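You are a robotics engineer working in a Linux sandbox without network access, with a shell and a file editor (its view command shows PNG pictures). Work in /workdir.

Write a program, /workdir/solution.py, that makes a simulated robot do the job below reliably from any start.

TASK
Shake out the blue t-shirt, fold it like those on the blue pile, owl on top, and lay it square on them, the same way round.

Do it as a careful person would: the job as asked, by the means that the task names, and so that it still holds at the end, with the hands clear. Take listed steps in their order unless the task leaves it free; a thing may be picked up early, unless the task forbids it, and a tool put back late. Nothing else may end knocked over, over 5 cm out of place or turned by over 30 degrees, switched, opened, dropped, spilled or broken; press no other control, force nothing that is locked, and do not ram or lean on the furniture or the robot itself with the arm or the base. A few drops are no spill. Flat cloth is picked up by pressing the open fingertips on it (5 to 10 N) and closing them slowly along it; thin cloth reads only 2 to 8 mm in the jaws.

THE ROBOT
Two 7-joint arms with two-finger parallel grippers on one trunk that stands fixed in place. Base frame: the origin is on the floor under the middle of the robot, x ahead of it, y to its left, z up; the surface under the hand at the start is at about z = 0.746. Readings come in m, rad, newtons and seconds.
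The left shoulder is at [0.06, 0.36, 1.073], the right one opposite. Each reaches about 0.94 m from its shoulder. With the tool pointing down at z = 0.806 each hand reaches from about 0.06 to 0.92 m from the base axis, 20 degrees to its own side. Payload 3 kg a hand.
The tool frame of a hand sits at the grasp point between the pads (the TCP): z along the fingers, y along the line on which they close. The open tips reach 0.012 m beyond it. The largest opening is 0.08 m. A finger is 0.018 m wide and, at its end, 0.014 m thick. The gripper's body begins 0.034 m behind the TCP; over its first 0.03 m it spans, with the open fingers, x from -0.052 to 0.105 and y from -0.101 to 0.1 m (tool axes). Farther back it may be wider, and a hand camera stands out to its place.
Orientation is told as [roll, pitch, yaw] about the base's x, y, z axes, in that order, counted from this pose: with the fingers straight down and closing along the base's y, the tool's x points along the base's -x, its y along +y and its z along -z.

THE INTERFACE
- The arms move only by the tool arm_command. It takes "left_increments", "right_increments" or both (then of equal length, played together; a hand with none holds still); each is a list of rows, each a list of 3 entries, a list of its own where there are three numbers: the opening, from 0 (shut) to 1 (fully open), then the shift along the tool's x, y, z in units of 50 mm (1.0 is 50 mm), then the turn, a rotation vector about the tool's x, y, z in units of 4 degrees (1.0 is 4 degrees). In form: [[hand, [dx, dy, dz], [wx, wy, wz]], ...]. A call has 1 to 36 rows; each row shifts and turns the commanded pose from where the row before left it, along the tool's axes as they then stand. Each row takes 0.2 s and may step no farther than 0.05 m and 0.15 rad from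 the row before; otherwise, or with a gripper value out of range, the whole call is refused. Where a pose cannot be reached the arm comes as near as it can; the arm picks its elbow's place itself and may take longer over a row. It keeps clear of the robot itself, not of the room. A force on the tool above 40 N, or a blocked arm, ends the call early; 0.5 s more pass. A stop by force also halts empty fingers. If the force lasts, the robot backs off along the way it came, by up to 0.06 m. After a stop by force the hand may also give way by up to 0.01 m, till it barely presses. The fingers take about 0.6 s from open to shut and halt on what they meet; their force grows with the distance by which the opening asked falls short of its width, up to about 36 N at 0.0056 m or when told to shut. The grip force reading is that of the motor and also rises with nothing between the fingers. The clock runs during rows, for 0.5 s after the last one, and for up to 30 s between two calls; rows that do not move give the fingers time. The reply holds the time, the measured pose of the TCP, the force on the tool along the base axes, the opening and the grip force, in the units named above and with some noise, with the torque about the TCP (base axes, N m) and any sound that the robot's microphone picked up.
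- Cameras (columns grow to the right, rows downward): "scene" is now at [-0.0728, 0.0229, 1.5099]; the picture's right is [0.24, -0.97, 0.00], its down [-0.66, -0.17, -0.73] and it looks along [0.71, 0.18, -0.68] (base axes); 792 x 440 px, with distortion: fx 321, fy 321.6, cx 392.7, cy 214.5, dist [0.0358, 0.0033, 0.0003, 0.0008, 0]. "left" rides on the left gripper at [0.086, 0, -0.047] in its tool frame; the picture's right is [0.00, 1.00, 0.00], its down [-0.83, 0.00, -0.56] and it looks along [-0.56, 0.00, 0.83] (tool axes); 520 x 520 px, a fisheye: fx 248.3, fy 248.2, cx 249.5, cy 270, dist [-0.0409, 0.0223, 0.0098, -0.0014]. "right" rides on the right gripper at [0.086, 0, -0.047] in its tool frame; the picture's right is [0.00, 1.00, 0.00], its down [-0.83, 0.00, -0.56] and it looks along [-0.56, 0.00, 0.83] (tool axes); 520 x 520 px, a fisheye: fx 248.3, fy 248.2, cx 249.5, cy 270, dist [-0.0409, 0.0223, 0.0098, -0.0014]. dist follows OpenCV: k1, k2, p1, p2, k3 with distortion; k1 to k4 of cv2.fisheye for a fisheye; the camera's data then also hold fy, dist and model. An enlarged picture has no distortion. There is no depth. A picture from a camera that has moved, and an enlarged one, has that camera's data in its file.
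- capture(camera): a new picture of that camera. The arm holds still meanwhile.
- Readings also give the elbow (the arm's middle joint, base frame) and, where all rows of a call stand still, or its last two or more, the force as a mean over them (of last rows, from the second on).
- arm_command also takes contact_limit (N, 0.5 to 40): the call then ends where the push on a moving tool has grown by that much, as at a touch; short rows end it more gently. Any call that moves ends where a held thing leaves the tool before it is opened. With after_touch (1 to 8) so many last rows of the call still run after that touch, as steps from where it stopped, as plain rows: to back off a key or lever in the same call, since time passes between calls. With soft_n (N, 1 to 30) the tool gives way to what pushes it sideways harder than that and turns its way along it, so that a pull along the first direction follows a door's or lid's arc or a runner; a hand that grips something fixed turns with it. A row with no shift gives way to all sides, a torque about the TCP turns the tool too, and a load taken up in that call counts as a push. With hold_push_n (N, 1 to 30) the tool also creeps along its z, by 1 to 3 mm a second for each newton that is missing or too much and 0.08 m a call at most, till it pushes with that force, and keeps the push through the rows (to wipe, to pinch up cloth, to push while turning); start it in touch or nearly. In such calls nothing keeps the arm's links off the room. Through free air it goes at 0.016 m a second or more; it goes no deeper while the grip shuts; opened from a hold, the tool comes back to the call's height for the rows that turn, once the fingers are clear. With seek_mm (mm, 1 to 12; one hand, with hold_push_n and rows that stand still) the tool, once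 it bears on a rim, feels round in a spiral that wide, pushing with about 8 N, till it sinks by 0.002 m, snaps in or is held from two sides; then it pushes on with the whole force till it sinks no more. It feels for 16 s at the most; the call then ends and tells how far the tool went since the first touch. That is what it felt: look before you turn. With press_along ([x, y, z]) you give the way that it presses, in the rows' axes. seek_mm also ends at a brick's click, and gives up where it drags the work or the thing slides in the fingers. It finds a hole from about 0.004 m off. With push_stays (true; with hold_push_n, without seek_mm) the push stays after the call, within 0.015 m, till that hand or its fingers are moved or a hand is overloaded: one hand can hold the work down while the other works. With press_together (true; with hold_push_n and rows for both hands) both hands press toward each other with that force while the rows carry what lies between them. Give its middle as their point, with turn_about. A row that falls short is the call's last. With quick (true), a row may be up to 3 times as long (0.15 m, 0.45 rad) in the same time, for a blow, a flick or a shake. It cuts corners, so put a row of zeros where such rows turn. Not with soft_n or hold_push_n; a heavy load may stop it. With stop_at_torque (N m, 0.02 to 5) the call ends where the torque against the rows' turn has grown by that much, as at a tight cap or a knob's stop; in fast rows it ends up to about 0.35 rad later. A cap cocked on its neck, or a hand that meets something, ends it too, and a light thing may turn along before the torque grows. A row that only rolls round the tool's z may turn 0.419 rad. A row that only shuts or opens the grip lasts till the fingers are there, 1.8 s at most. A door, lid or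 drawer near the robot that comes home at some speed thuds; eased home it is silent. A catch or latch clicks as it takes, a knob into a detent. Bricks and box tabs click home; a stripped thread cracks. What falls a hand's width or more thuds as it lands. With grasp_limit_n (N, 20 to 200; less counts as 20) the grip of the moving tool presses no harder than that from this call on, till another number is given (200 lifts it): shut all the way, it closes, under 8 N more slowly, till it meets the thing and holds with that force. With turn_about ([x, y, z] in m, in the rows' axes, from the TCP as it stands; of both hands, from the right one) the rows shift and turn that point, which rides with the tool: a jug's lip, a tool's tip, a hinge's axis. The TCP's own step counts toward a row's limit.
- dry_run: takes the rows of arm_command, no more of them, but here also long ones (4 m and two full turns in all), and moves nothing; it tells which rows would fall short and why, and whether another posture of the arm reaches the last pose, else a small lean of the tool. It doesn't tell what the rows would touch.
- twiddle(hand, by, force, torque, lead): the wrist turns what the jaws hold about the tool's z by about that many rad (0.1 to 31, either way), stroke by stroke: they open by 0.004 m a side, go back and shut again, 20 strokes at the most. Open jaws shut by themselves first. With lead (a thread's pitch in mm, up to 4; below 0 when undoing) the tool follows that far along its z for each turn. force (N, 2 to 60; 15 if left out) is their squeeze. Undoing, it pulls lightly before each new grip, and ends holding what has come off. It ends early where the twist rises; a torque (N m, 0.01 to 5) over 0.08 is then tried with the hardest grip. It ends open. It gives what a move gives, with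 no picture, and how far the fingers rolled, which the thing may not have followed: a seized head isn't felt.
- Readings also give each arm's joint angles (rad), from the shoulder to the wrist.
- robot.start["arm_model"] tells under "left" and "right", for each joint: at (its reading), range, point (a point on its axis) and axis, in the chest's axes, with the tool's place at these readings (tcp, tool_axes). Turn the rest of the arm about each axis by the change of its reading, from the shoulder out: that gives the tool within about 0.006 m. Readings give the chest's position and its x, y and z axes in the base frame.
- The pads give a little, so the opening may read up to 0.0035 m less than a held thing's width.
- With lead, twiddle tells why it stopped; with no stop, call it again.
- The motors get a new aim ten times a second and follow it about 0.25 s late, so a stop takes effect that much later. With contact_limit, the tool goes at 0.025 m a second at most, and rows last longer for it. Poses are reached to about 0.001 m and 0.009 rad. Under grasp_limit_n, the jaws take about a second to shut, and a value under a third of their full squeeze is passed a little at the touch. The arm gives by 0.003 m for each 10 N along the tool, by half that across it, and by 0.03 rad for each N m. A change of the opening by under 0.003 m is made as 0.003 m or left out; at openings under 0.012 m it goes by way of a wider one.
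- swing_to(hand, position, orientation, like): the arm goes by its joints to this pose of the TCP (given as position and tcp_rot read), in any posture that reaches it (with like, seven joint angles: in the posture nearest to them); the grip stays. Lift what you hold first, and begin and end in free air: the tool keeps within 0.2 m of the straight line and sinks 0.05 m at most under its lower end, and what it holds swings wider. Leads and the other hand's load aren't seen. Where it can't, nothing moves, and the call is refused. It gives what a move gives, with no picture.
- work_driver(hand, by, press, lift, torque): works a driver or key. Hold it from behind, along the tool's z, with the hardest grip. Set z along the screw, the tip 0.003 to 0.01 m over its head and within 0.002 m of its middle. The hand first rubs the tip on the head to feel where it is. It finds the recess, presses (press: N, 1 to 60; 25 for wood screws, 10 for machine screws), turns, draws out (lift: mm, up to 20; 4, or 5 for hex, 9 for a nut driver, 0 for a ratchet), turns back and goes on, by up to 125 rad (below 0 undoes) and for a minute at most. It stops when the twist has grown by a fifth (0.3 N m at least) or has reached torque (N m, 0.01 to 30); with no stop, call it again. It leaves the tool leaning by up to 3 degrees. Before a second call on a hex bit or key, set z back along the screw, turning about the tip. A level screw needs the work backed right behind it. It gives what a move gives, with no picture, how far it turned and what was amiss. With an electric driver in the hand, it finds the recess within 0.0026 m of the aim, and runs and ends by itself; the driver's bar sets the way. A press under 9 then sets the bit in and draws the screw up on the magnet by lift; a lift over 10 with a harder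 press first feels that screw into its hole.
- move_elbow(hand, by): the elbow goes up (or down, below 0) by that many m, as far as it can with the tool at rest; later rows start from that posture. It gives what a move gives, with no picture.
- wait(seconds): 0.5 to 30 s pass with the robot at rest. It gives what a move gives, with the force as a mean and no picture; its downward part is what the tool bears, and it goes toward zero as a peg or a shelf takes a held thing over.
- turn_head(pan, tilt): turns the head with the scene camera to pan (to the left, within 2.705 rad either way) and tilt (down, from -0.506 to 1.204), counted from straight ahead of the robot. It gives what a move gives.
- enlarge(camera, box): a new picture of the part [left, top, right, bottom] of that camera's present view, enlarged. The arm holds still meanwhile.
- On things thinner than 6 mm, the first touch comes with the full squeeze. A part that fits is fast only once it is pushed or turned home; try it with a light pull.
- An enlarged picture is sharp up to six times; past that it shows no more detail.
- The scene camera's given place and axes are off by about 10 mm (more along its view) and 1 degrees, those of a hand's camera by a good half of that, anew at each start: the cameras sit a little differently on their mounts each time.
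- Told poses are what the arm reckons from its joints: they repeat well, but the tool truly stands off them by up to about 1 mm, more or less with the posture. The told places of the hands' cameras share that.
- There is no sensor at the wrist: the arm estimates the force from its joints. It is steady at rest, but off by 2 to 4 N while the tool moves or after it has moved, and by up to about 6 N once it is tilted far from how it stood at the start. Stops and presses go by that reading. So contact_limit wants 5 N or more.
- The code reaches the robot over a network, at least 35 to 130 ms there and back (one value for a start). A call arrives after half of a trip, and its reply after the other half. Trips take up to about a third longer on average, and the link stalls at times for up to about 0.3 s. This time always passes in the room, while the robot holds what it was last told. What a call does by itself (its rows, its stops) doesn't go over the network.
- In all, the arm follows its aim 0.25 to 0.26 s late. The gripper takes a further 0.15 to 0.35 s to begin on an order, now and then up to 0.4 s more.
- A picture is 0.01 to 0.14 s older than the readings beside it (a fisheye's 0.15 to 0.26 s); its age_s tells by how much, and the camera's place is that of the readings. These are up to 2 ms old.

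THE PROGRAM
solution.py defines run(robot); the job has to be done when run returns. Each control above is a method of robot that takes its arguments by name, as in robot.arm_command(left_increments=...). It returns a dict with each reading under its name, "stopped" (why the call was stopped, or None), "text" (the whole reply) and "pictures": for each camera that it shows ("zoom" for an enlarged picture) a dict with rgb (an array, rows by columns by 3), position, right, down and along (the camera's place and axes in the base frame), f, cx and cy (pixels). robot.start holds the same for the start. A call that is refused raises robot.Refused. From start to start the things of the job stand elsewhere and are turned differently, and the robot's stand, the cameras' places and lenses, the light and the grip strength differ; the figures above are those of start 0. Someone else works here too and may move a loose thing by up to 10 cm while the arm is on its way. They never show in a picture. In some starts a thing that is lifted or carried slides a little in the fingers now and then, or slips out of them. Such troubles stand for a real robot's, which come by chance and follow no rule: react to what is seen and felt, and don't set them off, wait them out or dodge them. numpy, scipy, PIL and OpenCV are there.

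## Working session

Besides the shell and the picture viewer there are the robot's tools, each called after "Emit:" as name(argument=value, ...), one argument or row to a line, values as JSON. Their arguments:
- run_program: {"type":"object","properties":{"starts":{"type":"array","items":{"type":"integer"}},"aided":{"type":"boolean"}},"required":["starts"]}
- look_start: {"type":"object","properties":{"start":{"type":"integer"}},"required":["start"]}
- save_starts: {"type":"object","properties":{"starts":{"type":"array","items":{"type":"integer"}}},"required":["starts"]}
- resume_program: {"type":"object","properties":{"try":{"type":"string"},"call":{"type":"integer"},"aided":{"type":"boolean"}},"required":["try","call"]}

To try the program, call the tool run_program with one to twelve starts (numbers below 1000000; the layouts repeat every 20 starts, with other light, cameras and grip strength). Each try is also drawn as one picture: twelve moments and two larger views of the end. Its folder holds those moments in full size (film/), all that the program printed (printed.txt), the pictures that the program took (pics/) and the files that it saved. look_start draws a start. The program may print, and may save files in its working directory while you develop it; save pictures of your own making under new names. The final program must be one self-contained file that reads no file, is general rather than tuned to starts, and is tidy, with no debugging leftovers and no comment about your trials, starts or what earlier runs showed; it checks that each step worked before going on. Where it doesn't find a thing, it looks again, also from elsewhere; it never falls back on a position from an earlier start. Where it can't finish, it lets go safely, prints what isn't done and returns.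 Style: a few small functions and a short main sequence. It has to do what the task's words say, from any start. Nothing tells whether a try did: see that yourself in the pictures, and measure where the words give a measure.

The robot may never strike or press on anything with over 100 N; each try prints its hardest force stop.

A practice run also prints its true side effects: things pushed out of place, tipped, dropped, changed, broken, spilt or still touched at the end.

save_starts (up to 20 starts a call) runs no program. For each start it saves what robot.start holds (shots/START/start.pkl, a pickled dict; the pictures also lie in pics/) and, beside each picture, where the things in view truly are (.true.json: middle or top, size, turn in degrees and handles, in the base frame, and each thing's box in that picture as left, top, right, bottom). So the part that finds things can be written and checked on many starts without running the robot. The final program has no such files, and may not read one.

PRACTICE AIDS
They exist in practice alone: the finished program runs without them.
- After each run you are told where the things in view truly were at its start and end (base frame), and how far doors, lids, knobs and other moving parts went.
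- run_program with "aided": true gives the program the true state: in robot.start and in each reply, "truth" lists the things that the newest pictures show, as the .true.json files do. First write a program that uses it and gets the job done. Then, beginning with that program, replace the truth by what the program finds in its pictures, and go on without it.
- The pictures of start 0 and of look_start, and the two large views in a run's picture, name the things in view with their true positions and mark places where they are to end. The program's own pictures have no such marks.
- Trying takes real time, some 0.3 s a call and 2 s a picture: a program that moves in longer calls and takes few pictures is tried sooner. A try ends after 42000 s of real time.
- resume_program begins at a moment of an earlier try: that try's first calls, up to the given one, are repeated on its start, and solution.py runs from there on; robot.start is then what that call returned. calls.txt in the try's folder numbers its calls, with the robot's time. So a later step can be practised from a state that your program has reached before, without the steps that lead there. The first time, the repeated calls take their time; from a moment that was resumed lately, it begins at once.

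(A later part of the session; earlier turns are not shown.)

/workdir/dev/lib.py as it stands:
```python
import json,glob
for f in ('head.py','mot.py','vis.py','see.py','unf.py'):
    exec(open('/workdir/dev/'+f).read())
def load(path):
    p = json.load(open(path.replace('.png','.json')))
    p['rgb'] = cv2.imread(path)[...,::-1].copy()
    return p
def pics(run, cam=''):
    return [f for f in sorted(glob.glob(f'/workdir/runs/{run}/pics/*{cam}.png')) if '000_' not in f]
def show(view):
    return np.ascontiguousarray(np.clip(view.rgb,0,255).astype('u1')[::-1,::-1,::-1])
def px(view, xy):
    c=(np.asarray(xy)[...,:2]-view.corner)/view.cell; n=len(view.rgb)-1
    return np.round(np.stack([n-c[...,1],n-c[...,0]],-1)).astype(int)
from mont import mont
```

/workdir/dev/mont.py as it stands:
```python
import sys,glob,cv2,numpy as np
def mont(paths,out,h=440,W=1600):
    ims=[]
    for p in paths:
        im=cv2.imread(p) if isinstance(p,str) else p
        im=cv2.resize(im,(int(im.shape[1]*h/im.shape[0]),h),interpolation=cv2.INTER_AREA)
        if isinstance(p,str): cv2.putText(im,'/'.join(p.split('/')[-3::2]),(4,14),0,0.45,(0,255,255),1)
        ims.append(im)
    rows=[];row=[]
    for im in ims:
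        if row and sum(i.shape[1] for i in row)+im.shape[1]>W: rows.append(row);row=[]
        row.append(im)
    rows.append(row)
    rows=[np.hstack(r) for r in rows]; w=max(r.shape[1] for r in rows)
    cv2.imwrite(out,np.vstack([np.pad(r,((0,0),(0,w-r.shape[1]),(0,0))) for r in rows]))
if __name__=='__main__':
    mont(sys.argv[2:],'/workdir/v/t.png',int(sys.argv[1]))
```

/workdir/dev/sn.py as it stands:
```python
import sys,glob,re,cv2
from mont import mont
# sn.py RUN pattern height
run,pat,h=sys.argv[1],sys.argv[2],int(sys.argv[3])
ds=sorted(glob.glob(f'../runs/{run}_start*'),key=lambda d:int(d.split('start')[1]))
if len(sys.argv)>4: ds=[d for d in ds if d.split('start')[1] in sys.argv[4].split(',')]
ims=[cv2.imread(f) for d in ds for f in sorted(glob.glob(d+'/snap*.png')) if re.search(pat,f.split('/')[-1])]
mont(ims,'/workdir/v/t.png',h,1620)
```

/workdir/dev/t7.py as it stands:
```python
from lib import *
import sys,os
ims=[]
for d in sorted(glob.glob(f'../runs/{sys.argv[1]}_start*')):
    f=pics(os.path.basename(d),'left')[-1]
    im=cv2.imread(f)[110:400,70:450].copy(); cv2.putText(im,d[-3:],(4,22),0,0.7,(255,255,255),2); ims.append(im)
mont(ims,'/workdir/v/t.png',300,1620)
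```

Emit:
run_program(
  starts=[108,109,110,111,112,113,114,115,116,117,118,119],
  aided=true,
)

```text
start 108: the program ran to its end; ended at 446 s after 188 calls; force stops 0; side effects: none; picture: runs/035_start108/film.png
truly, at the start (base frame, m): blue t-shirt middle [0.668, 0.059, 0.774], its own corners (two of the hem, then the upper outer ends) [[0.589, 0.053, 0.743], [0.661, 0.063, 0.743], [0.719, -0.038, 0.743], [0.611, 0.135, 0.743]], the middle of its top edge [0.752, 0.039, 0.747], 21% lying open; blue album page middle [0.612, -0.255, 0.756], turned -90.0 degrees; purple album page middle [0.524, -0.255, 0.756], turned -90.0 degrees; spacer strip middle [0.662, -0.35, 0.755], turned -90.0 degrees; yellow album page middle [0.7, -0.255, 0.756], turned -90.0 degrees; spacer strip middle [0.662, -0.4, 0.755], turned -90.0 degrees; album back cover middle [0.552, -0.45, 0.767], turned -90.0 degrees; spacer strip middle [0.662, -0.45, 0.755], turned -90.0 degrees; album leaflet middle [0.913, -0.45, 0.873], turned -90.0 degrees
truly, at the end (base frame, m): blue t-shirt middle [0.413, 0.669, 0.795], its own corners (two of the hem, then the upper outer ends) [[0.491, 0.716, 0.788], [0.457, 0.656, 0.792], [0.475, 0.654, 0.796], [0.439, 0.613, 0.803]], the middle of its top edge [0.53, 0.676, 0.785], 30% lying open; folded blue t-shirt middle [0.419, 0.673, 0.773], turned -89.0 degrees; folded blue t-shirt middle [0.429, 0.676, 0.752], turned -92.0 degrees; purple album page middle [0.524, -0.255, 0.756], turned -90.0 degrees; album back cover middle [0.552, -0.45, 0.767], turned -90.0 degrees; blue album page middle [0.612, -0.255, 0.756], turned -90.0 degrees; yellow napkin middle [0.662, 0.633, 0.766], its own corners [[0.688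, 0.73, 0.768], [0.655, 0.628, 0.742], [0.716, 0.534, 0.742], [0.728, 0.699, 0.742]], 29% lying open; spacer strip middle [0.662, -0.35, 0.755], turned -90.0 degrees; spacer strip middle [0.662, -0.4, 0.755], turned -90.0 degrees; spacer strip middle [0.662, -0.45, 0.755], turned -90.0 degrees; yellow album page middle [0.7, -0.255, 0.756], turned -90.0 degrees

start 109: the program ran to its end; ended at 351 s after 156 calls; force stops 0; side effects: none; picture: runs/035_start109/film.png
truly, at the start (base frame, m): blue t-shirt middle [0.676, 0.074, 0.774], its own corners (two of the hem, then the upper outer ends) [[0.597, 0.077, 0.743], [0.67, 0.078, 0.743], [0.715, -0.029, 0.743], [0.629, 0.156, 0.743]], the middle of its top edge [0.757, 0.043, 0.747], 20% lying open; purple album page middle [0.524, -0.255, 0.756], turned -90.0 degrees; blue album page middle [0.612, -0.255, 0.756], turned -90.0 degrees; yellow album page middle [0.7, -0.255, 0.756], turned -90.0 degrees; spacer strip middle [0.662, -0.35, 0.755], turned -90.0 degrees; spacer strip middle [0.662, -0.4, 0.755], turned -90.0 degrees; album back cover middle [0.552, -0.45, 0.767], turned -90.0 degrees; spacer strip middle [0.662, -0.45, 0.755], turned -90.0 degrees
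truly, at the end (base frame, m): blue t-shirt middle [0.411, 0.674, 0.797], its own corners (two of the hem, then the upper outer ends) [[0.485, 0.734, 0.791], [0.469, 0.627, 0.795], [0.424, 0.575, 0.77], [0.41, 0.736, 0.798]], the middle of its top edge [0.516, 0.686, 0.788], 28% lying open; folded blue t-shirt middle [0.418, 0.682, 0.773], turned -90.0 degrees; folded blue t-shirt middle [0.428, 0.685, 0.752], turned -92.0 degrees; purple album page middle [0.524, -0.255, 0.756], turned -90.0 degrees; album back cover middle [0.552, -0.45, 0.767], turned -90.0 degrees; blue album page middle [0.612, -0.255, 0.756], turned -90.0 degrees; yellow napkin middle [0.662, 0.633, 0.766], its own corners [[0.688, 0.73, 0.768], [0.655, 0.628, 0.742], [0.716, 0.534, 0.742], [0.728, 0.699, 0.742]], 29% lying open; spacer strip middle [0.662, -0.35, 0.755], turned -90.0 degrees; spacer strip middle [0.662, -0.4, 0.755], turned -90.0 degrees; spacer strip middle [0.662, -0.45, 0.755], turned -90.0 degrees; yellow album page middle [0.7, -0.255, 0.756], turned -90.0 degrees

start 110: the program ran to its end; ended at 315 s after 146 calls; force stops 0; side effects: none; picture: runs/035_start110/film.png
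truly, at the start (base frame, m): blue t-shirt middle [0.679, 0.018, 0.774], its own corners (two of the hem, then the upper outer ends) [[0.6, 0.013, 0.743], [0.672, 0.022, 0.743], [0.73, -0.08, 0.743], [0.623, 0.095, 0.743]], the middle of its top edge [0.763, -0.003, 0.747], 21% lying open; purple album page middle [0.524, -0.305, 0.756], turned -90.0 degrees; blue album page middle [0.612, -0.305, 0.756], turned -90.0 degrees; spacer strip middle [0.662, -0.4, 0.755], turned -90.0 degrees; yellow album page middle [0.7, -0.305, 0.756], turned -90.0 degrees; spacer strip middle [0.662, -0.45, 0.755], turned -90.0 degrees; album back cover middle [0.552, -0.5, 0.767], turned -90.0 degrees; spacer strip middle [0.662, -0.5, 0.755], turned -90.0 degrees
truly, at the end (base frame, m): blue t-shirt middle [0.409, 0.623, 0.797], its own corners (two of the hem, then the upper outer ends) [[0.491, 0.665, 0.796], [0.448, 0.631, 0.795], [0.456, 0.631, 0.794], [0.432, 0.588, 0.802]], the middle of its top edge [0.508, 0.633, 0.785], 27% lying open; folded blue t-shirt middle [0.419, 0.624, 0.773], turned -90.0 degrees; folded blue t-shirt middle [0.429, 0.627, 0.752], turned -92.0 degrees; purple album page middle [0.524, -0.305, 0.756], turned -90.0 degrees; album back cover middle [0.552, -0.5, 0.767], turned -90.0 degrees; blue album page middle [0.612, -0.305, 0.756], turned -90.0 degrees; yellow napkin middle [0.662, 0.583, 0.766], its own corners [[0.688, 0.68, 0.768], [0.655, 0.578, 0.742], [0.716, 0.484, 0.742], [0.728, 0.649, 0.742]], 29% lying open; spacer strip middle [0.662, -0.4, 0.755], turned -90.0 degrees; spacer strip middle [0.662, -0.45, 0.755], turned -90.0 degrees; spacer strip middle [0.662, -0.5, 0.755], turned -90.0 degrees; yellow album page middle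 [0.7, -0.305, 0.756], turned -90.0 degrees

start 111: the program ran to its end; ended at 398 s after 177 calls; force stops 0; side effects: none; picture: runs/035_start111/film.png
truly, at the start (base frame, m): blue t-shirt middle [0.724, 0.138, 0.774], its own corners (two of the hem, then the upper outer ends) [[0.646, 0.152, 0.743], [0.718, 0.143, 0.743], [0.748, 0.03, 0.743], [0.689, 0.225, 0.743]], the middle of its top edge [0.8, 0.096, 0.747], 20% lying open; purple album page middle [0.524, -0.155, 0.756], turned -90.0 degrees; blue album page middle [0.612, -0.155, 0.756], turned -90.0 degrees; yellow album page middle [0.7, -0.155, 0.756], turned -90.0 degrees; spacer strip middle [0.662, -0.25, 0.755], turned -90.0 degrees; spacer strip middle [0.662, -0.3, 0.755], turned -90.0 degrees; album back cover middle [0.552, -0.35, 0.767], turned -90.0 degrees; spacer strip middle [0.662, -0.35, 0.755], turned -90.0 degrees
truly, at the end (base frame, m): blue t-shirt middle [0.408, 0.771, 0.796], its own corners (two of the hem, then the upper outer ends) [[0.485, 0.823, 0.791], [0.459, 0.758, 0.796], [0.451, 0.718, 0.795], [0.428, 0.749, 0.802]], the middle of its top edge [0.508, 0.775, 0.785], 29% lying open; folded blue t-shirt middle [0.418, 0.776, 0.773], turned -88.0 degrees; folded blue t-shirt middle [0.428, 0.781, 0.752], turned -91.0 degrees; album back cover middle [0.552, -0.35, 0.767], turned -90.0 degrees; purple album page middle [0.524, -0.155, 0.756], turned -90.0 degrees; yellow napkin middle [0.662, 0.734, 0.766], its own corners [[0.687, 0.83, 0.768], [0.654, 0.729, 0.742], [0.716, 0.634, 0.742], [0.728, 0.8, 0.742]], 29% lying open; spacer strip middle [0.662, -0.35, 0.755], turned -90.0 degrees; spacer strip middle [0.662, -0.3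, 0.755], turned -90.0 degrees; spacer strip middle [0.662, -0.25, 0.755], turned -90.0 degrees; blue album page middle [0.612, -0.155, 0.756], turned -90.0 degrees; yellow album page middle [0.7, -0.155, 0.756], turned -90.0 degrees

start 112: the program ran to its end; ended at 316 s after 149 calls; force stops 0; side effects: none; picture: runs/035_start112/film.png
truly, at the start (base frame, m): blue t-shirt middle [0.713, -0.16, 0.774], its own corners (two of the hem, then the upper outer ends) [[0.642, -0.197, 0.743], [0.705, -0.16, 0.743], [0.798, -0.23, 0.743], [0.631, -0.112, 0.743]], the middle of its top edge [0.799, -0.147, 0.747], 20% lying open; purple album page middle [0.524, -0.455, 0.756], turned -90.0 degrees; blue album page middle [0.612, -0.455, 0.756], turned -90.0 degrees; spacer strip middle [0.662, -0.55, 0.755], turned -90.0 degrees; yellow album page middle [0.7, -0.455, 0.756], turned -90.0 degrees; album back cover middle [0.552, -0.65, 0.767], turned -90.0 degrees; spacer strip middle [0.662, -0.6, 0.755], turned -90.0 degrees; spacer strip middle [0.662, -0.65, 0.755], turned -90.0 degrees; yellow napkin middle [0.662, 0.433, 0.766], its own corners [[0.688, 0.53, 0.768], [0.655, 0.428, 0.742], [0.716, 0.334, 0.742], [0.728, 0.499, 0.742]], 29% lying open
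truly, at the end (base frame, m): blue t-shirt middle [0.413, 0.474, 0.797], its own corners (two of the hem, then the upper outer ends) [[0.492, 0.498, 0.797], [0.46, 0.473, 0.794], [0.434, 0.425, 0.795], [0.445, 0.532, 0.797]], the middle of its top edge [0.514, 0.481, 0.786], 27% lying open; folded blue t-shirt middle [0.418, 0.475, 0.773], turned -89.0 degrees; folded blue t-shirt middle [0.428, 0.478, 0.752], turned -92.0 degrees; purple album page middle [0.524, -0.455, 0.756], turned -90.0 degrees; album back cover middle [0.552, -0.65, 0.767], turned -90.0 degrees; blue album page middle [0.612, -0.455, 0.756], turned -90.0 degrees; yellow napkin middle [0.662, 0.433, 0.766], its own corners [[0.688, 0.53, 0.768], [0.655, 0.428, 0.742], [0.716, 0.334, 0.742], [0.728, 0.499, 0.742]], 29% lying open; spacer strip middle [0.662, -0.55, 0.755], turned -90.0 degrees; spacer strip middle [0.662, -0.6, 0.755], turned -90.0 degrees; spacer strip middle [0.662, -0.65, 0.755], turned -90.0 degrees; yellow album page middle [0.7, -0.455, 0.756], turned -90.0 degrees

start 113: the program ran to its end; ended at 327 s after 153 calls; force stops 1, the hardest at 49 N; side effects: none; picture: runs/035_start113/film.png
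truly, at the start (base frame, m): blue t-shirt middle [0.682, 0.049, 0.774], its own corners (two of the hem, then the upper outer ends) [[0.604, 0.032, 0.743], [0.674, 0.051, 0.743], [0.745, -0.041, 0.743], [0.616, 0.116, 0.743]], the middle of its top edge [0.768, 0.039, 0.747], 20% lying open; blue album page middle [0.612, -0.255, 0.756], turned -90.0 degrees; purple album page middle [0.524, -0.255, 0.756], turned -90.0 degrees; yellow album page middle [0.7, -0.255, 0.756], turned -90.0 degrees; spacer strip middle [0.662, -0.35, 0.755], turned -90.0 degrees; spacer strip middle [0.662, -0.4, 0.755], turned -90.0 degrees; spacer strip middle [0.662, -0.45, 0.755], turned -90.0 degrees; album back cover middle [0.552, -0.45, 0.767], turned -90.0 degrees
truly, at the end (base frame, m): blue t-shirt middle [0.412, 0.674, 0.795], its own corners (two of the hem, then the upper outer ends) [[0.493, 0.727, 0.789], [0.489, 0.614, 0.791], [0.418, 0.63, 0.796], [0.415, 0.738, 0.798]], the middle of its top edge [0.503, 0.685, 0.785], 29% lying open; folded blue t-shirt middle [0.419, 0.681, 0.773], turned -89.0 degrees; folded blue t-shirt middle [0.429, 0.684, 0.752], turned -92.0 degrees; purple album page middle [0.524, -0.255, 0.756], turned -90.0 degrees; album back cover middle [0.552, -0.45, 0.767], turned -90.0 degrees; blue album page middle [0.612, -0.255, 0.756], turned -90.0 degrees; yellow napkin middle [0.662, 0.633, 0.766], its own corners [[0.688, 0.73, 0.768], [0.655, 0.628, 0.742], [0.716, 0.534, 0.742], [0.728, 0.699, 0.742]], 29% lying open; spacer strip middle [0.662, -0.35, 0.755], turned -90.0 degrees; spacer strip middle [0.662, -0.4, 0.755], turned -90.0 degrees; spacer strip middle [0.662, -0.45, 0.755], turned -90.0 degrees; yellow album page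 middle [0.7, -0.255, 0.756], turned -90.0 degrees

start 114: the program ran to its end; ended at 486 s after 218 calls; force stops 0; side effects: none; picture: runs/035_start114/film.png
truly, at the start (base frame, m): blue t-shirt middle [0.669, 0.001, 0.774], its own corners (two of the hem, then the upper outer ends) [[0.592, 0.022, 0.743], [0.664, 0.006, 0.743], [0.684, -0.108, 0.743], [0.642, 0.091, 0.743]], the middle of its top edge [0.741, -0.048, 0.747], 21% lying open; purple album page middle [0.524, -0.305, 0.756], turned -90.0 degrees; blue album page middle [0.612, -0.305, 0.756], turned -90.0 degrees; spacer strip middle [0.662, -0.4, 0.755], turned -90.0 degrees; yellow album page middle [0.7, -0.305, 0.756], turned -90.0 degrees; spacer strip middle [0.662, -0.45, 0.755], turned -90.0 degrees; album back cover middle [0.552, -0.5, 0.767], turned -90.0 degrees; spacer strip middle [0.662, -0.5, 0.755], turned -90.0 degrees; yellow napkin middle [0.662, 0.583, 0.766], its own corners [[0.688, 0.68, 0.768], [0.655, 0.578, 0.742], [0.716, 0.484, 0.742], [0.728, 0.649, 0.742]], 29% lying open; folded blue t-shirt middle [0.419, 0.62, 0.773], turned -89.0 degrees
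truly, at the end (base frame, m): blue t-shirt middle [0.411, 0.623, 0.796], its own corners (two of the hem, then the upper outer ends) [[0.427, 0.684, 0.8], [0.466, 0.528, 0.799], [0.421, 0.527, 0.801], [0.441, 0.681, 0.799]], the middle of its top edge [0.514, 0.627, 0.785], 27% lying open; folded blue t-shirt middle [0.419, 0.622, 0.773], turned -89.0 degrees; folded blue t-shirt middle [0.429, 0.626, 0.752], turned -91.0 degrees; purple album page middle [0.524, -0.305, 0.756], turned -90.0 degrees; album back cover middle [0.552, -0.5, 0.767], turned -90.0 degrees; blue album page middle [0.612, -0.305, 0.756], turned -90.0 degrees; yellow napkin middle [0.662, 0.583, 0.766], its own corners [[0.688, 0.68, 0.768], [0.655, 0.578, 0.742], [0.716, 0.484, 0.742], [0.728, 0.649, 0.742]], 29% lying open; spacer strip middle [0.662, -0.4, 0.755], turned -90.0 degrees; spacer strip middle [0.662, -0.45, 0.755], turned -90.0 degrees; spacer strip middle [0.662, -0.5, 0.755], turned -90.0 degrees; yellow album page middle [0.7, -0.305, 0.756], turned -90.0 degrees

start 115: the program ran to its end; ended at 387 s after 177 calls; force stops 0; side effects: none; picture: runs/035_start115/film.png
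truly, at the start (base frame, m): blue t-shirt middle [0.706, -0.018, 0.774], its own corners (two of the hem, then the upper outer ends) [[0.627, -0.007, 0.743], [0.7, -0.014, 0.743], [0.735, -0.125, 0.743], [0.667, 0.068, 0.743]], the middle of its top edge [0.784, -0.057, 0.747], 21% lying open; purple album page middle [0.574, -0.305, 0.756], turned -90.0 degrees; blue album page middle [0.662, -0.305, 0.756], turned -90.0 degrees; yellow album page middle [0.75, -0.305, 0.756], turned -90.0 degrees; spacer strip middle [0.712, -0.4, 0.755], turned -90.0 degrees; album back cover middle [0.602, -0.5, 0.767], turned -90.0 degrees; spacer strip middle [0.712, -0.45, 0.755], turned -90.0 degrees
truly, at the end (base frame, m): blue t-shirt middle [0.451, 0.627, 0.795], its own corners (two of the hem, then the upper outer ends) [[0.53, 0.702, 0.79], [0.519, 0.564, 0.794], [0.468, 0.553, 0.795], [0.473, 0.593, 0.806]], the middle of its top edge [0.567, 0.622, 0.785], 28% lying open; folded blue t-shirt middle [0.469, 0.622, 0.773], turned -89.0 degrees; folded blue t-shirt middle [0.479, 0.626, 0.752], turned -92.0 degrees; purple album page middle [0.574, -0.305, 0.756], turned -90.0 degrees; album back cover middle [0.602, -0.5, 0.767], turned -90.0 degrees; blue album page middle [0.662, -0.305, 0.756], turned -90.0 degrees; yellow napkin middle [0.712, 0.583, 0.766], its own corners [[0.738, 0.68, 0.768], [0.705, 0.578, 0.742], [0.766, 0.484, 0.742], [0.778, 0.649, 0.742]], 29% lying open; spacer strip middle [0.712, -0.4, 0.755], turned -90.0 degrees; spacer strip middle [0.712, -0.45, 0.755], turned -90.0 degrees; spacer strip middle [0.712, -0.5, 0.755], turned -90.0 degrees; yellow album page middle [0.75, -0.305, 0.756], turned -90.0 degrees

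start 116: the program ran to its end; ended at 372 s after 159 calls; force stops 0; side effects: none; picture: runs/035_start116/film.png
truly, at the start (base frame, m): blue t-shirt middle [0.736, 0.172, 0.774], its own corners (two of the hem, then the upper outer ends) [[0.659, 0.193, 0.743], [0.731, 0.178, 0.743], [0.751, 0.063, 0.743], [0.709, 0.263, 0.743]], the middle of its top edge [0.808, 0.124, 0.747], 20% lying open; blue album page middle [0.612, -0.155, 0.756], turned -90.0 degrees; purple album page middle [0.524, -0.155, 0.756], turned -90.0 degrees; yellow album page middle [0.7, -0.155, 0.756], turned -90.0 degrees; spacer strip middle [0.662, -0.25, 0.755], turned -90.0 degrees; spacer strip middle [0.662, -0.3, 0.755], turned -90.0 degrees; spacer strip middle [0.662, -0.35, 0.755], turned -90.0 degrees; album back cover middle [0.552, -0.35, 0.767], turned -90.0 degrees; album leaflet middle [0.913, -0.35, 0.873], turned -90.0 degrees
truly, at the end (base frame, m): blue t-shirt middle [0.413, 0.775, 0.795], its own corners (two of the hem, then the upper outer ends) [[0.502, 0.816, 0.799], [0.488, 0.673, 0.784], [0.458, 0.748, 0.799], [0.42, 0.854, 0.798]], the middle of its top edge [0.517, 0.789, 0.785], 31% lying open; folded blue t-shirt middle [0.418, 0.778, 0.773], turned -89.0 degrees; folded blue t-shirt middle [0.428, 0.781, 0.752], turned -92.0 degrees; album back cover middle [0.552, -0.35, 0.767], turned -90.0 degrees; purple album page middle [0.524, -0.155, 0.756], turned -90.0 degrees; yellow napkin middle [0.662, 0.734, 0.766], its own corners [[0.687, 0.83, 0.768], [0.654, 0.729, 0.742], [0.716, 0.634, 0.742], [0.728, 0.8, 0.742]], 29% lying open; spacer strip middle [0.662, -0.35, 0.755], turned -90.0 degrees; spacer strip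 middle [0.662, -0.3, 0.755], turned -90.0 degrees; spacer strip middle [0.662, -0.25, 0.755], turned -90.0 degrees; blue album page middle [0.612, -0.155, 0.756], turned -90.0 degrees; yellow album page middle [0.7, -0.155, 0.756], turned -90.0 degrees

start 117: the program ran to its end; ended at 435 s after 192 calls; force stops 0; side effects: none; picture: runs/035_start117/film.png
truly, at the start (base frame, m): blue t-shirt middle [0.756, 0.151, 0.774], its own corners (two of the hem, then the upper outer ends) [[0.68, 0.175, 0.743], [0.751, 0.157, 0.743], [0.767, 0.041, 0.743], [0.732, 0.242, 0.743]], the middle of its top edge [0.826, 0.1, 0.747], 21% lying open; purple album page middle [0.574, -0.155, 0.756], turned -90.0 degrees; blue album page middle [0.662, -0.155, 0.756], turned -90.0 degrees; spacer strip middle [0.712, -0.25, 0.755], turned -90.0 degrees; yellow album page middle [0.75, -0.155, 0.756], turned -90.0 degrees; album back cover middle [0.602, -0.35, 0.767], turned -90.0 degrees; spacer strip middle [0.712, -0.3, 0.755], turned -90.0 degrees; spacer strip middle [0.712, -0.35, 0.755], turned -90.0 degrees
truly, at the end (base frame, m): blue t-shirt middle [0.454, 0.771, 0.796], its own corners (two of the hem, then the upper outer ends) [[0.495, 0.828, 0.8], [0.527, 0.707, 0.79], [0.439, 0.689, 0.8], [0.451, 0.789, 0.794]], the middle of its top edge [0.556, 0.784, 0.785], 28% lying open; folded blue t-shirt middle [0.468, 0.777, 0.773], turned -90.0 degrees; folded blue t-shirt middle [0.478, 0.78, 0.752], turned -92.0 degrees; album back cover middle [0.602, -0.35, 0.767], turned -90.0 degrees; purple album page middle [0.574, -0.155, 0.756], turned -90.0 degrees; yellow napkin middle [0.712, 0.734, 0.766], its own corners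 [[0.737, 0.83, 0.768], [0.704, 0.729, 0.742], [0.766, 0.634, 0.742], [0.778, 0.8, 0.742]], 29% lying open; spacer strip middle [0.712, -0.35, 0.755], turned -90.0 degrees; spacer strip middle [0.712, -0.3, 0.755], turned -90.0 degrees; spacer strip middle [0.712, -0.25, 0.755], turned -90.0 degrees; blue album page middle [0.662, -0.155, 0.756], turned -90.0 degrees

start 118: the program ran to its end; ended at 339 s after 153 calls; force stops 0; side effects: none; picture: runs/035_start118/film.png
truly, at the start (base frame, m): blue t-shirt middle [0.718, 0.1, 0.774], its own corners (two of the hem, then the upper outer ends) [[0.639, 0.103, 0.743], [0.711, 0.104, 0.743], [0.758, -0.003, 0.743], [0.67, 0.182, 0.743]], the middle of its top edge [0.799, 0.07, 0.747], 21% lying open; blue album page middle [0.612, -0.205, 0.756], turned -90.0 degrees; purple album page middle [0.524, -0.205, 0.756], turned -90.0 degrees; yellow album page middle [0.7, -0.205, 0.756], turned -90.0 degrees; spacer strip middle [0.662, -0.3, 0.755], turned -90.0 degrees; spacer strip middle [0.662, -0.35, 0.755], turned -90.0 degrees; album back cover middle [0.552, -0.4, 0.767], turned -90.0 degrees; spacer strip middle [0.662, -0.4, 0.755], turned -90.0 degrees; album leaflet middle [0.913, -0.4, 0.873], turned -90.0 degrees
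truly, at the end (base frame, m): blue t-shirt middle [0.413, 0.724, 0.795], its own corners (two of the hem, then the upper outer ends) [[0.482, 0.773, 0.796], [0.478, 0.681, 0.793], [0.458, 0.73, 0.795], [0.437, 0.685, 0.809]], the middle of its top edge [0.528, 0.717, 0.785], 29% lying open; folded blue t-shirt middle [0.419, 0.723, 0.773], turned -89.0 degrees; folded blue t-shirt middle [0.429, 0.726, 0.752], turned -92.0 degrees; album back cover middle [0.552, -0.4, 0.767], turned -90.0 degrees; purple album page middle [0.524, -0.205, 0.756], turned -90.0 degrees; yellow napkin middle [0.662, 0.683, 0.766], its own corners [[0.688, 0.78, 0.768], [0.655, 0.678, 0.742], [0.716, 0.584, 0.742], [0.728, 0.749, 0.742]], 29% lying open; blue album page middle [0.612, -0.205, 0.756], turned -90.0 degrees; spacer strip middle [0.662, -0.35, 0.755], turned -90.0 degrees; spacer strip middle [0.662, -0.3, 0.755], turned -90.0 degrees; spacer strip middle [0.662, -0.4, 0.755], turned -90.0 degrees; yellow album page middle [0.7, -0.205, 0.756], turned -90.0 degrees

start 119: the program ran to its end; ended at 336 s after 159 calls; force stops 0; side effects: none; picture: runs/035_start119/film.png
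truly, at the start (base frame, m): blue t-shirt middle [0.665, 0.108, 0.774], its own corners (two of the hem, then the upper outer ends) [[0.588, 0.129, 0.743], [0.659, 0.114, 0.743], [0.681, -0.001, 0.743], [0.637, 0.198, 0.743]], the middle of its top edge [0.737, 0.061, 0.747], 21% lying open; purple album page middle [0.524, -0.205, 0.756], turned -90.0 degrees; blue album page middle [0.612, -0.205, 0.756], turned -90.0 degrees; yellow album page middle [0.7, -0.205, 0.756], turned -90.0 degrees; spacer strip middle [0.662, -0.3, 0.755], turned -90.0 degrees; spacer strip middle [0.662, -0.35, 0.755], turned -90.0 degrees; album back cover middle [0.552, -0.4, 0.767], turned -90.0 degrees; spacer strip middle [0.662, -0.4, 0.755], turned -90.0 degrees
truly, at the end (base frame, m): blue t-shirt middle [0.406, 0.723, 0.794], its own corners (two of the hem, then the upper outer ends) [[0.473, 0.797, 0.791], [0.451, 0.711, 0.792], [0.456, 0.728, 0.79], [0.451, 0.686, 0.798]], the middle of its top edge [0.529, 0.713, 0.785], 31% lying open; folded blue t-shirt middle [0.417, 0.735, 0.773], turned -89.0 degrees; folded blue t-shirt middle [0.427, 0.736, 0.752], turned -92.0 degrees; album back cover middle [0.552, -0.4, 0.767], turned -90.0 degrees; purple album page middle [0.524, -0.205, 0.756], turned -90.0 degrees; yellow napkin middle [0.662, 0.684, 0.766], its own corners [[0.687, 0.78, 0.768], [0.654, 0.679, 0.742], [0.716, 0.584, 0.742], [0.728, 0.75, 0.742]], 29% lying open; blue album page middle [0.612, -0.205, 0.756], turned -90.0 degrees; spacer strip middle [0.662, -0.35, 0.755], turned -90.0 degrees; spacer strip middle [0.662, -0.3, 0.755], turned -90.0 degrees; spacer strip middle [0.662, -0.4, 0.755], turned -90.0 degrees; yellow album page middle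 [0.7, -0.205, 0.756], turned -90.0 degrees
```

```bash
cd /workdir/dev && cp job.py job_035.py && for d in ../runs/035_start*; do echo "== $d"; cat $d/printed.txt | head -3; grep -E "MISS|TROUBLE|OWL|snap .* (flat|end|laid|pile)|: a force|blocked|overload" $d/log.txt | cut -c1-170; grep -c " swi " $d/log.txt; done; python3 sn.py 035 '_end' 400
```

```text
== ../runs/035_start108
snap 1 pile 0.221x0.184 0.7825
snap 4 flat 0.005
TROUBLE forced
snap 7 flat 0.008
snap 15 pile 0.221x0.184 0.7813
snap 17 laid 2,-2,-1,17 o27,16
snap 18 laid 2,-1,-1,11 o26,16
snap 19 laid 2,-1,-1,11 o26,16
snap 20 end 4,-1,1,14 o25,14
OWL [0.37430787 0.68460265 0.80073761] [0.34968529 0.67103673] 0.7813151561314767
4
== ../runs/035_start109
snap 1 pile 0.221x0.184 0.7798
snap 4 flat 0.004
snap 13 pile 0.220x0.183 0.7823
snap 15 laid -2,2,-7,18 o20,10
snap 16 laid -1,6,-7,5 o20,15
snap 17 end -1,8,-5,5 o18,15
OWL [0.36850228 0.68399812 0.80598276] [0.35022892 0.66941407] 0.7822597181831688
3
== ../runs/035_start110
snap 1 pile 0.223x0.186 0.7786
snap 4 flat 0.008
snap 12 pile 0.220x0.184 0.7836
snap 14 laid -5,5,7,8 o21,16
snap 15 end -1,8,3,6 o22,16
OWL [0.3709478  0.63581059 0.80514182] [0.34960535 0.61996254] 0.7835995744686076
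2
== ../runs/035_start111
snap 1 pile 0.222x0.184 0.7804
snap 4 flat 0.006
TROUBLE forced
snap 7 flat 0.006
snap 15 pile 0.221x0.184 0.7824
snap 17 laid -2,1,-1,19 o18,5
snap 18 laid -2,4,1,7 o16,9
snap 19 end 1,2,2,10 o15,6
OWL [0.36541774 0.77670915 0.80523015] [0.34964868 0.77052115] 0.7824366536099351
5
== ../runs/035_start112
snap 1 pile 0.221x0.184 0.7832
snap 4 flat 0.006
snap 12 pile 0.220x0.183 0.7840
snap 14 laid 0,3,-5,-4 o21,10
snap 15 end 2,5,-3,-6 o20,10
OWL [0.36904473 0.48063928 0.80584136] [0.34866871 0.47010486] 0.7840010503768763
5
== ../runs/035_start113
snap 1 pile 0.221x0.184 0.7805
snap 4 flat 0.006
snap 13 pile 0.221x0.184 0.7804
snap 15 laid 3,10,-5,8 o24,9
snap 16 end 6,9,-4,8 o23,7
OWL [0.37272892 0.67667223 0.802524  ] [0.34927868 0.67017311] 0.7804058912097036
1
== ../runs/035_start114
snap 1 pile 0.221x0.184 0.7816
snap 4 flat 0.006
TROUBLE forced
snap 7 flat 0.018
TROUBLE the shirt doesn't lie flat on its face
snap 10 flat 0.014
snap 19 pile 0.220x0.183 0.7856
snap 21 laid 3,4,-4,14 o16,0
snap 22 laid 5,4,-4,4 o16,1
snap 23 end 6,7,-4,5 o15,-0
OWL [0.36562949 0.61933906 0.80695601] [0.34980186 0.61968796] 0.7855880832139518
6
== ../runs/035_start115
snap 1 pile 0.221x0.184 0.7815
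snap 4 flat 0.021
TROUBLE the shirt doesn't lie flat on its face
snap 7 flat 0.005
snap 15 pile 0.220x0.184 0.7831
snap 17 laid 2,10,10,8 o13,22
snap 18 end 2,10,10,8 o11,21
OWL [0.40934612 0.64048348 0.80516603] [0.39950618 0.62008655] 0.7831314146868326
2
== ../runs/035_start116
snap 1 pile 0.219x0.183 0.7833
snap 5 flat 0.007
snap 13 pile 0.220x0.183 0.7828
snap 15 laid -4,7,-4,16 o18,21
snap 16 laid -4,12,-5,13 o17,24
snap 17 laid -5,12,-5,14 o17,24
snap 18 end -2,12,-5,13 o17,22
OWL [0.36744725 0.79188428 0.80016032] [0.34988267 0.76990746] 0.7827688964690932
1
== ../runs/035_start117
snap 1 pile 0.222x0.184 0.7817
snap 5 flat 0.007
TROUBLE forced
snap 8 flat 0.004
snap 17 pile 0.223x0.184 0.7815
snap 19 laid 2,3,1,9 o21,11
snap 20 end 3,4,2,10 o20,12
OWL [0.42230281 0.78174497 0.81005448] [0.40050578 0.77055153] 0.7814953237130211
3
== ../runs/035_start118
snap 1 pile 0.220x0.183 0.7822
snap 4 flat 0.004
snap 13 pile 0.220x0.183 0.7832
snap 15 laid 2,3,-2,1 o24,11
snap 16 end 4,3,-2,-0 o25,9
OWL [0.37320341 0.72909342 0.80380771] [0.34668071 0.72039323] 0.7831610552500385
4
== ../runs/035_start119
snap 1 pile 0.222x0.184 0.7769
snap 4 flat 0.010
snap 13 pile 0.222x0.184 0.7776
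snap 15 laid 6,-2,10,16 o25,4
snap 16 laid 6,2,9,7 o24,7
snap 17 end 6,2,9,7 o22,5
OWL [0.37880927 0.72680795 0.79676481] [0.35208126 0.72171001] 0.7776215732161794
4
```

View /workdir/v/t.png

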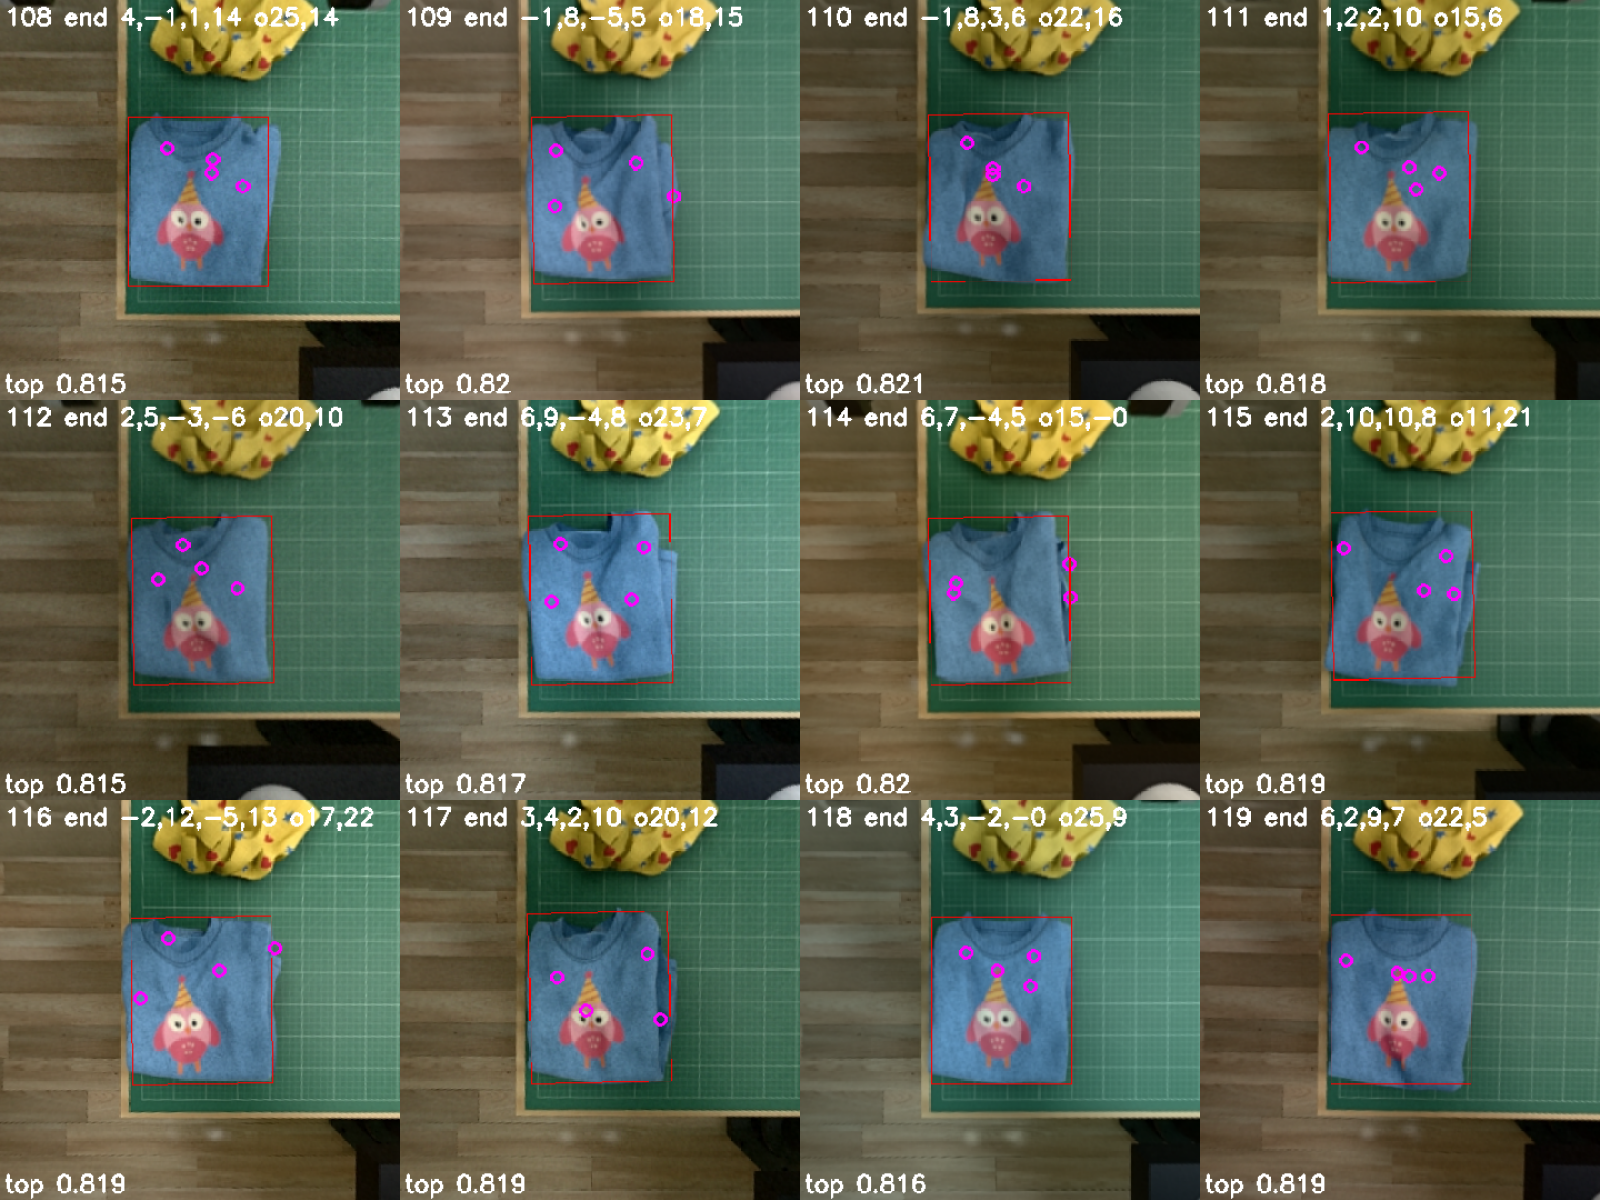

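```bash
cd /workdir/dev; python3 t7.py 035; cp ../v/t.png ../v/t2.png; python3 sn.py 035 'packet' 270
```

```text
(no output)
```

View /workdir/v/t2.png

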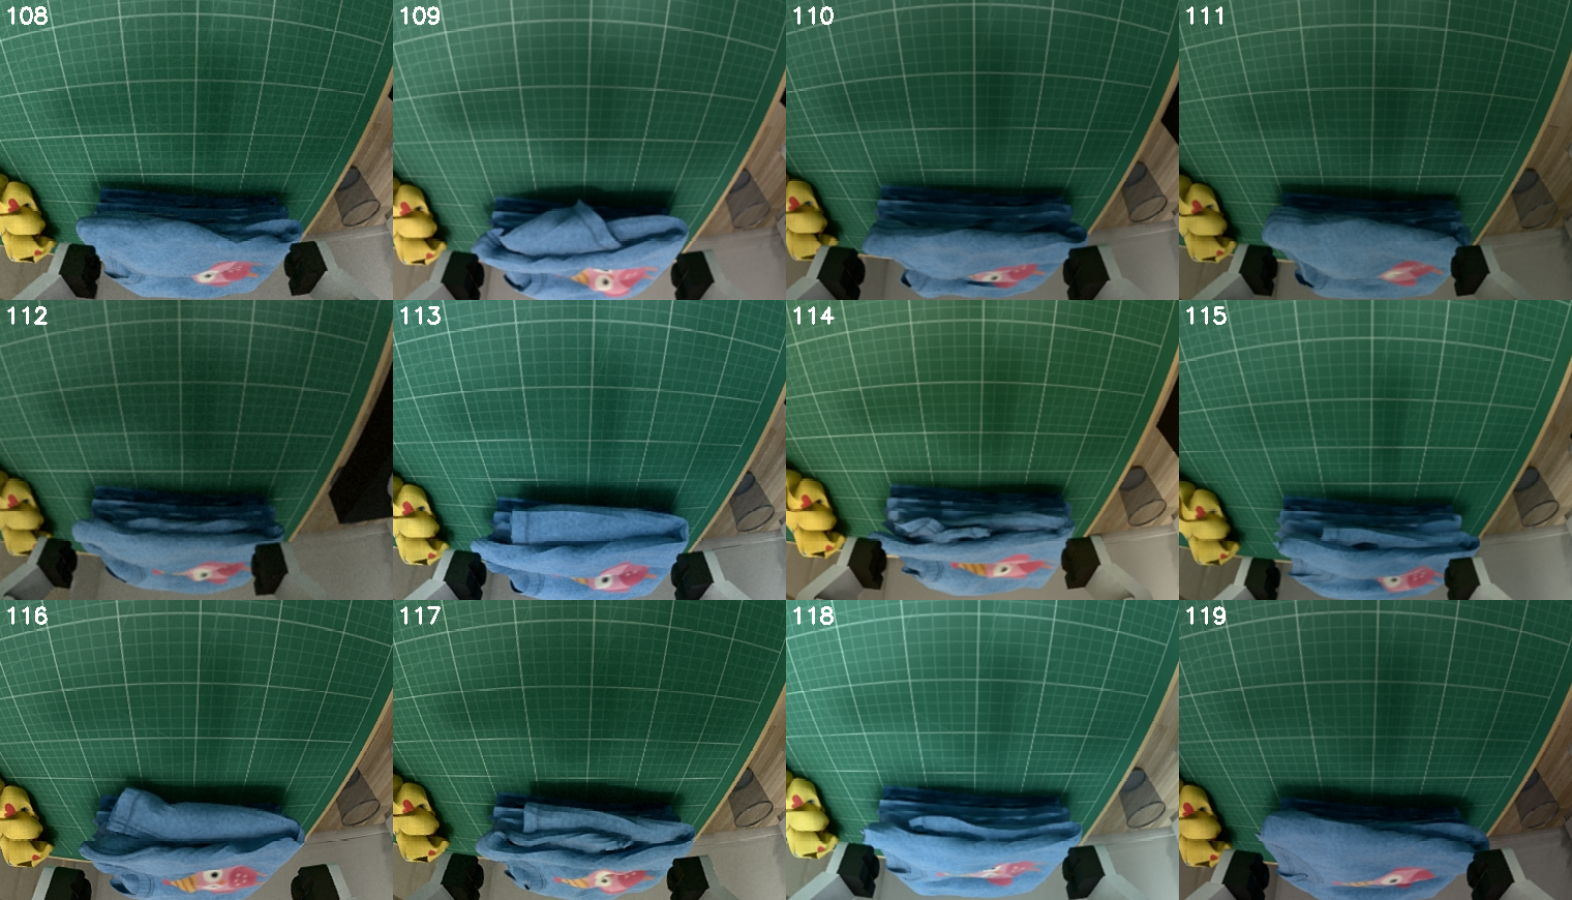

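View /workdir/v/t.png

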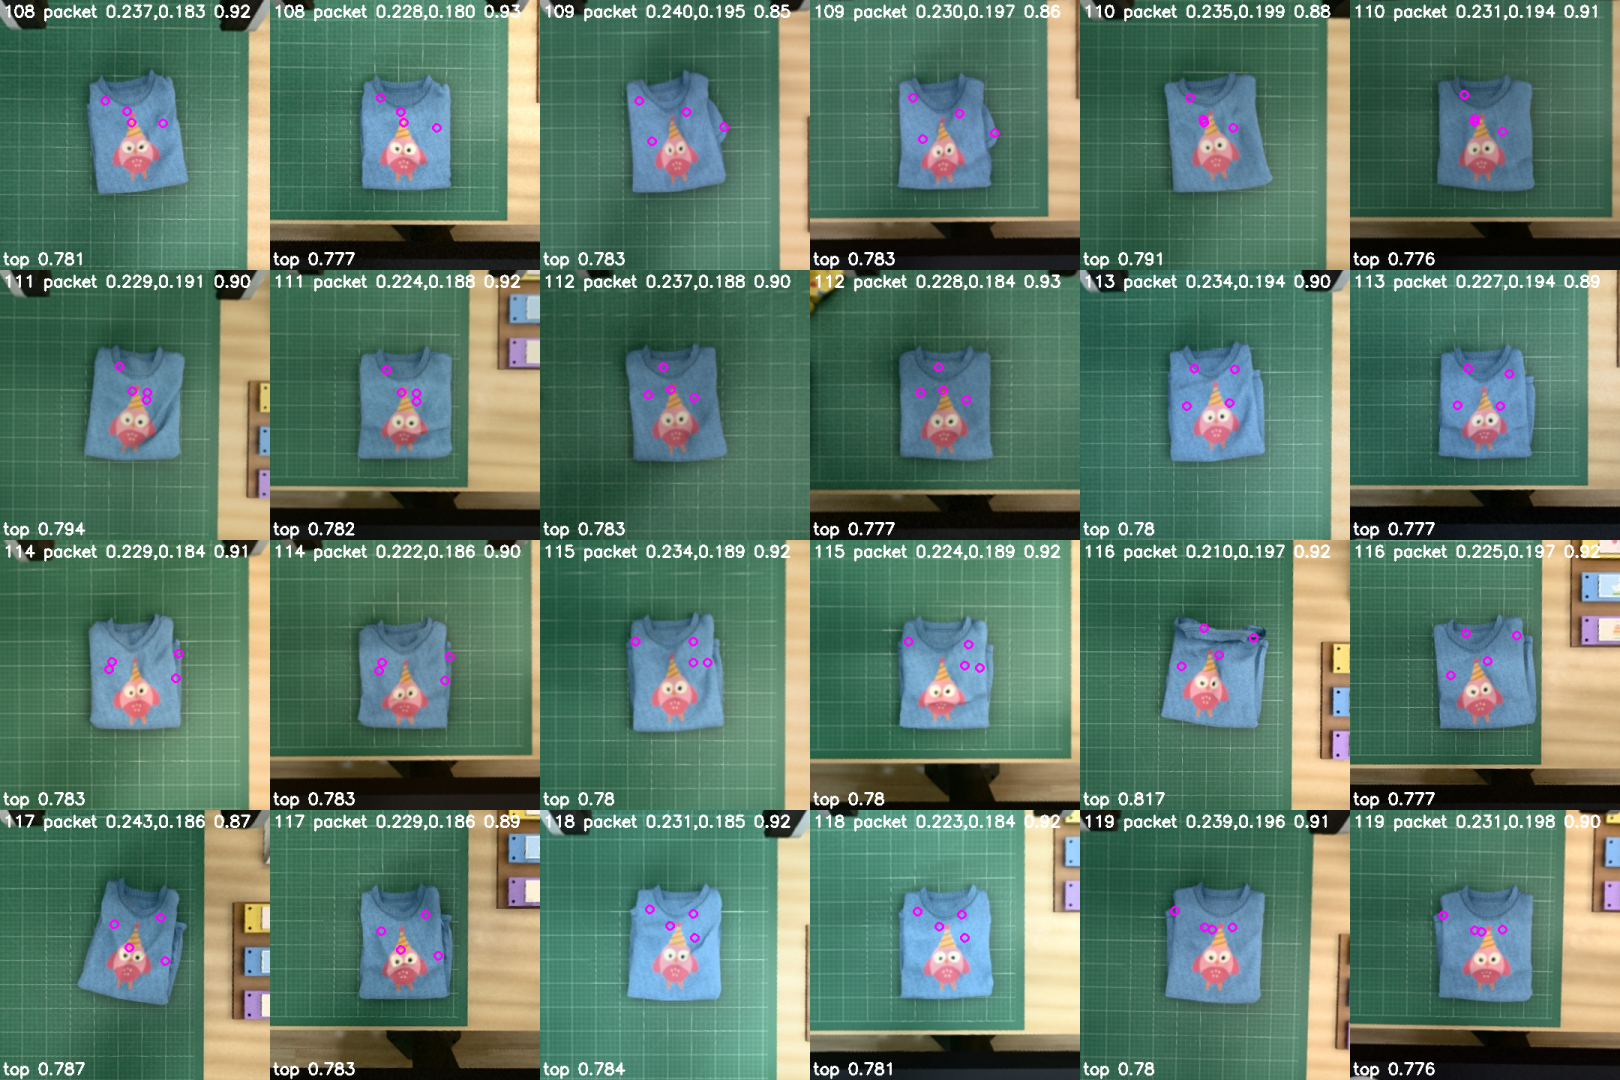

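```bash
cd /workdir/dev && python3 sn.py 035 'flat|side|strip' 230 109,113,117; grep -n "stopped" ../runs/035_start113/log.txt | cut -c1-330 | grep -v "as much as was asked"; grep -n -B3 -A3 "above 40\|force stop\|too high" ../runs/035_start113/log.txt | cut -c1-300 | head -20
```

```text
142:[102 arm 43s t=216] stopped in row 5 (left hand): the force on the tool passed its limit at 49 N (the readings are from after the stop); the commanded l:0.391,0.195,0.759 -1.55,0.05,-0.15 F0,0,1 w44.5 e1.34 q0.0,0.4,0.5 r:0.385,0.054,0.759 1.59,0.05,0.15 F-0,0,1 w44.9 e1.30 q0.6,0.6,0.2
186:[136 arm 101s t=287] stopped in row 7 (left hand): the held thing left the tool; the commanded pose is now the measured one l:0.409,0.149,0.764 0.00,0.00,-0.13 F0,1,4 w14.7 e1.34 q0.3,0.4,0.2
```

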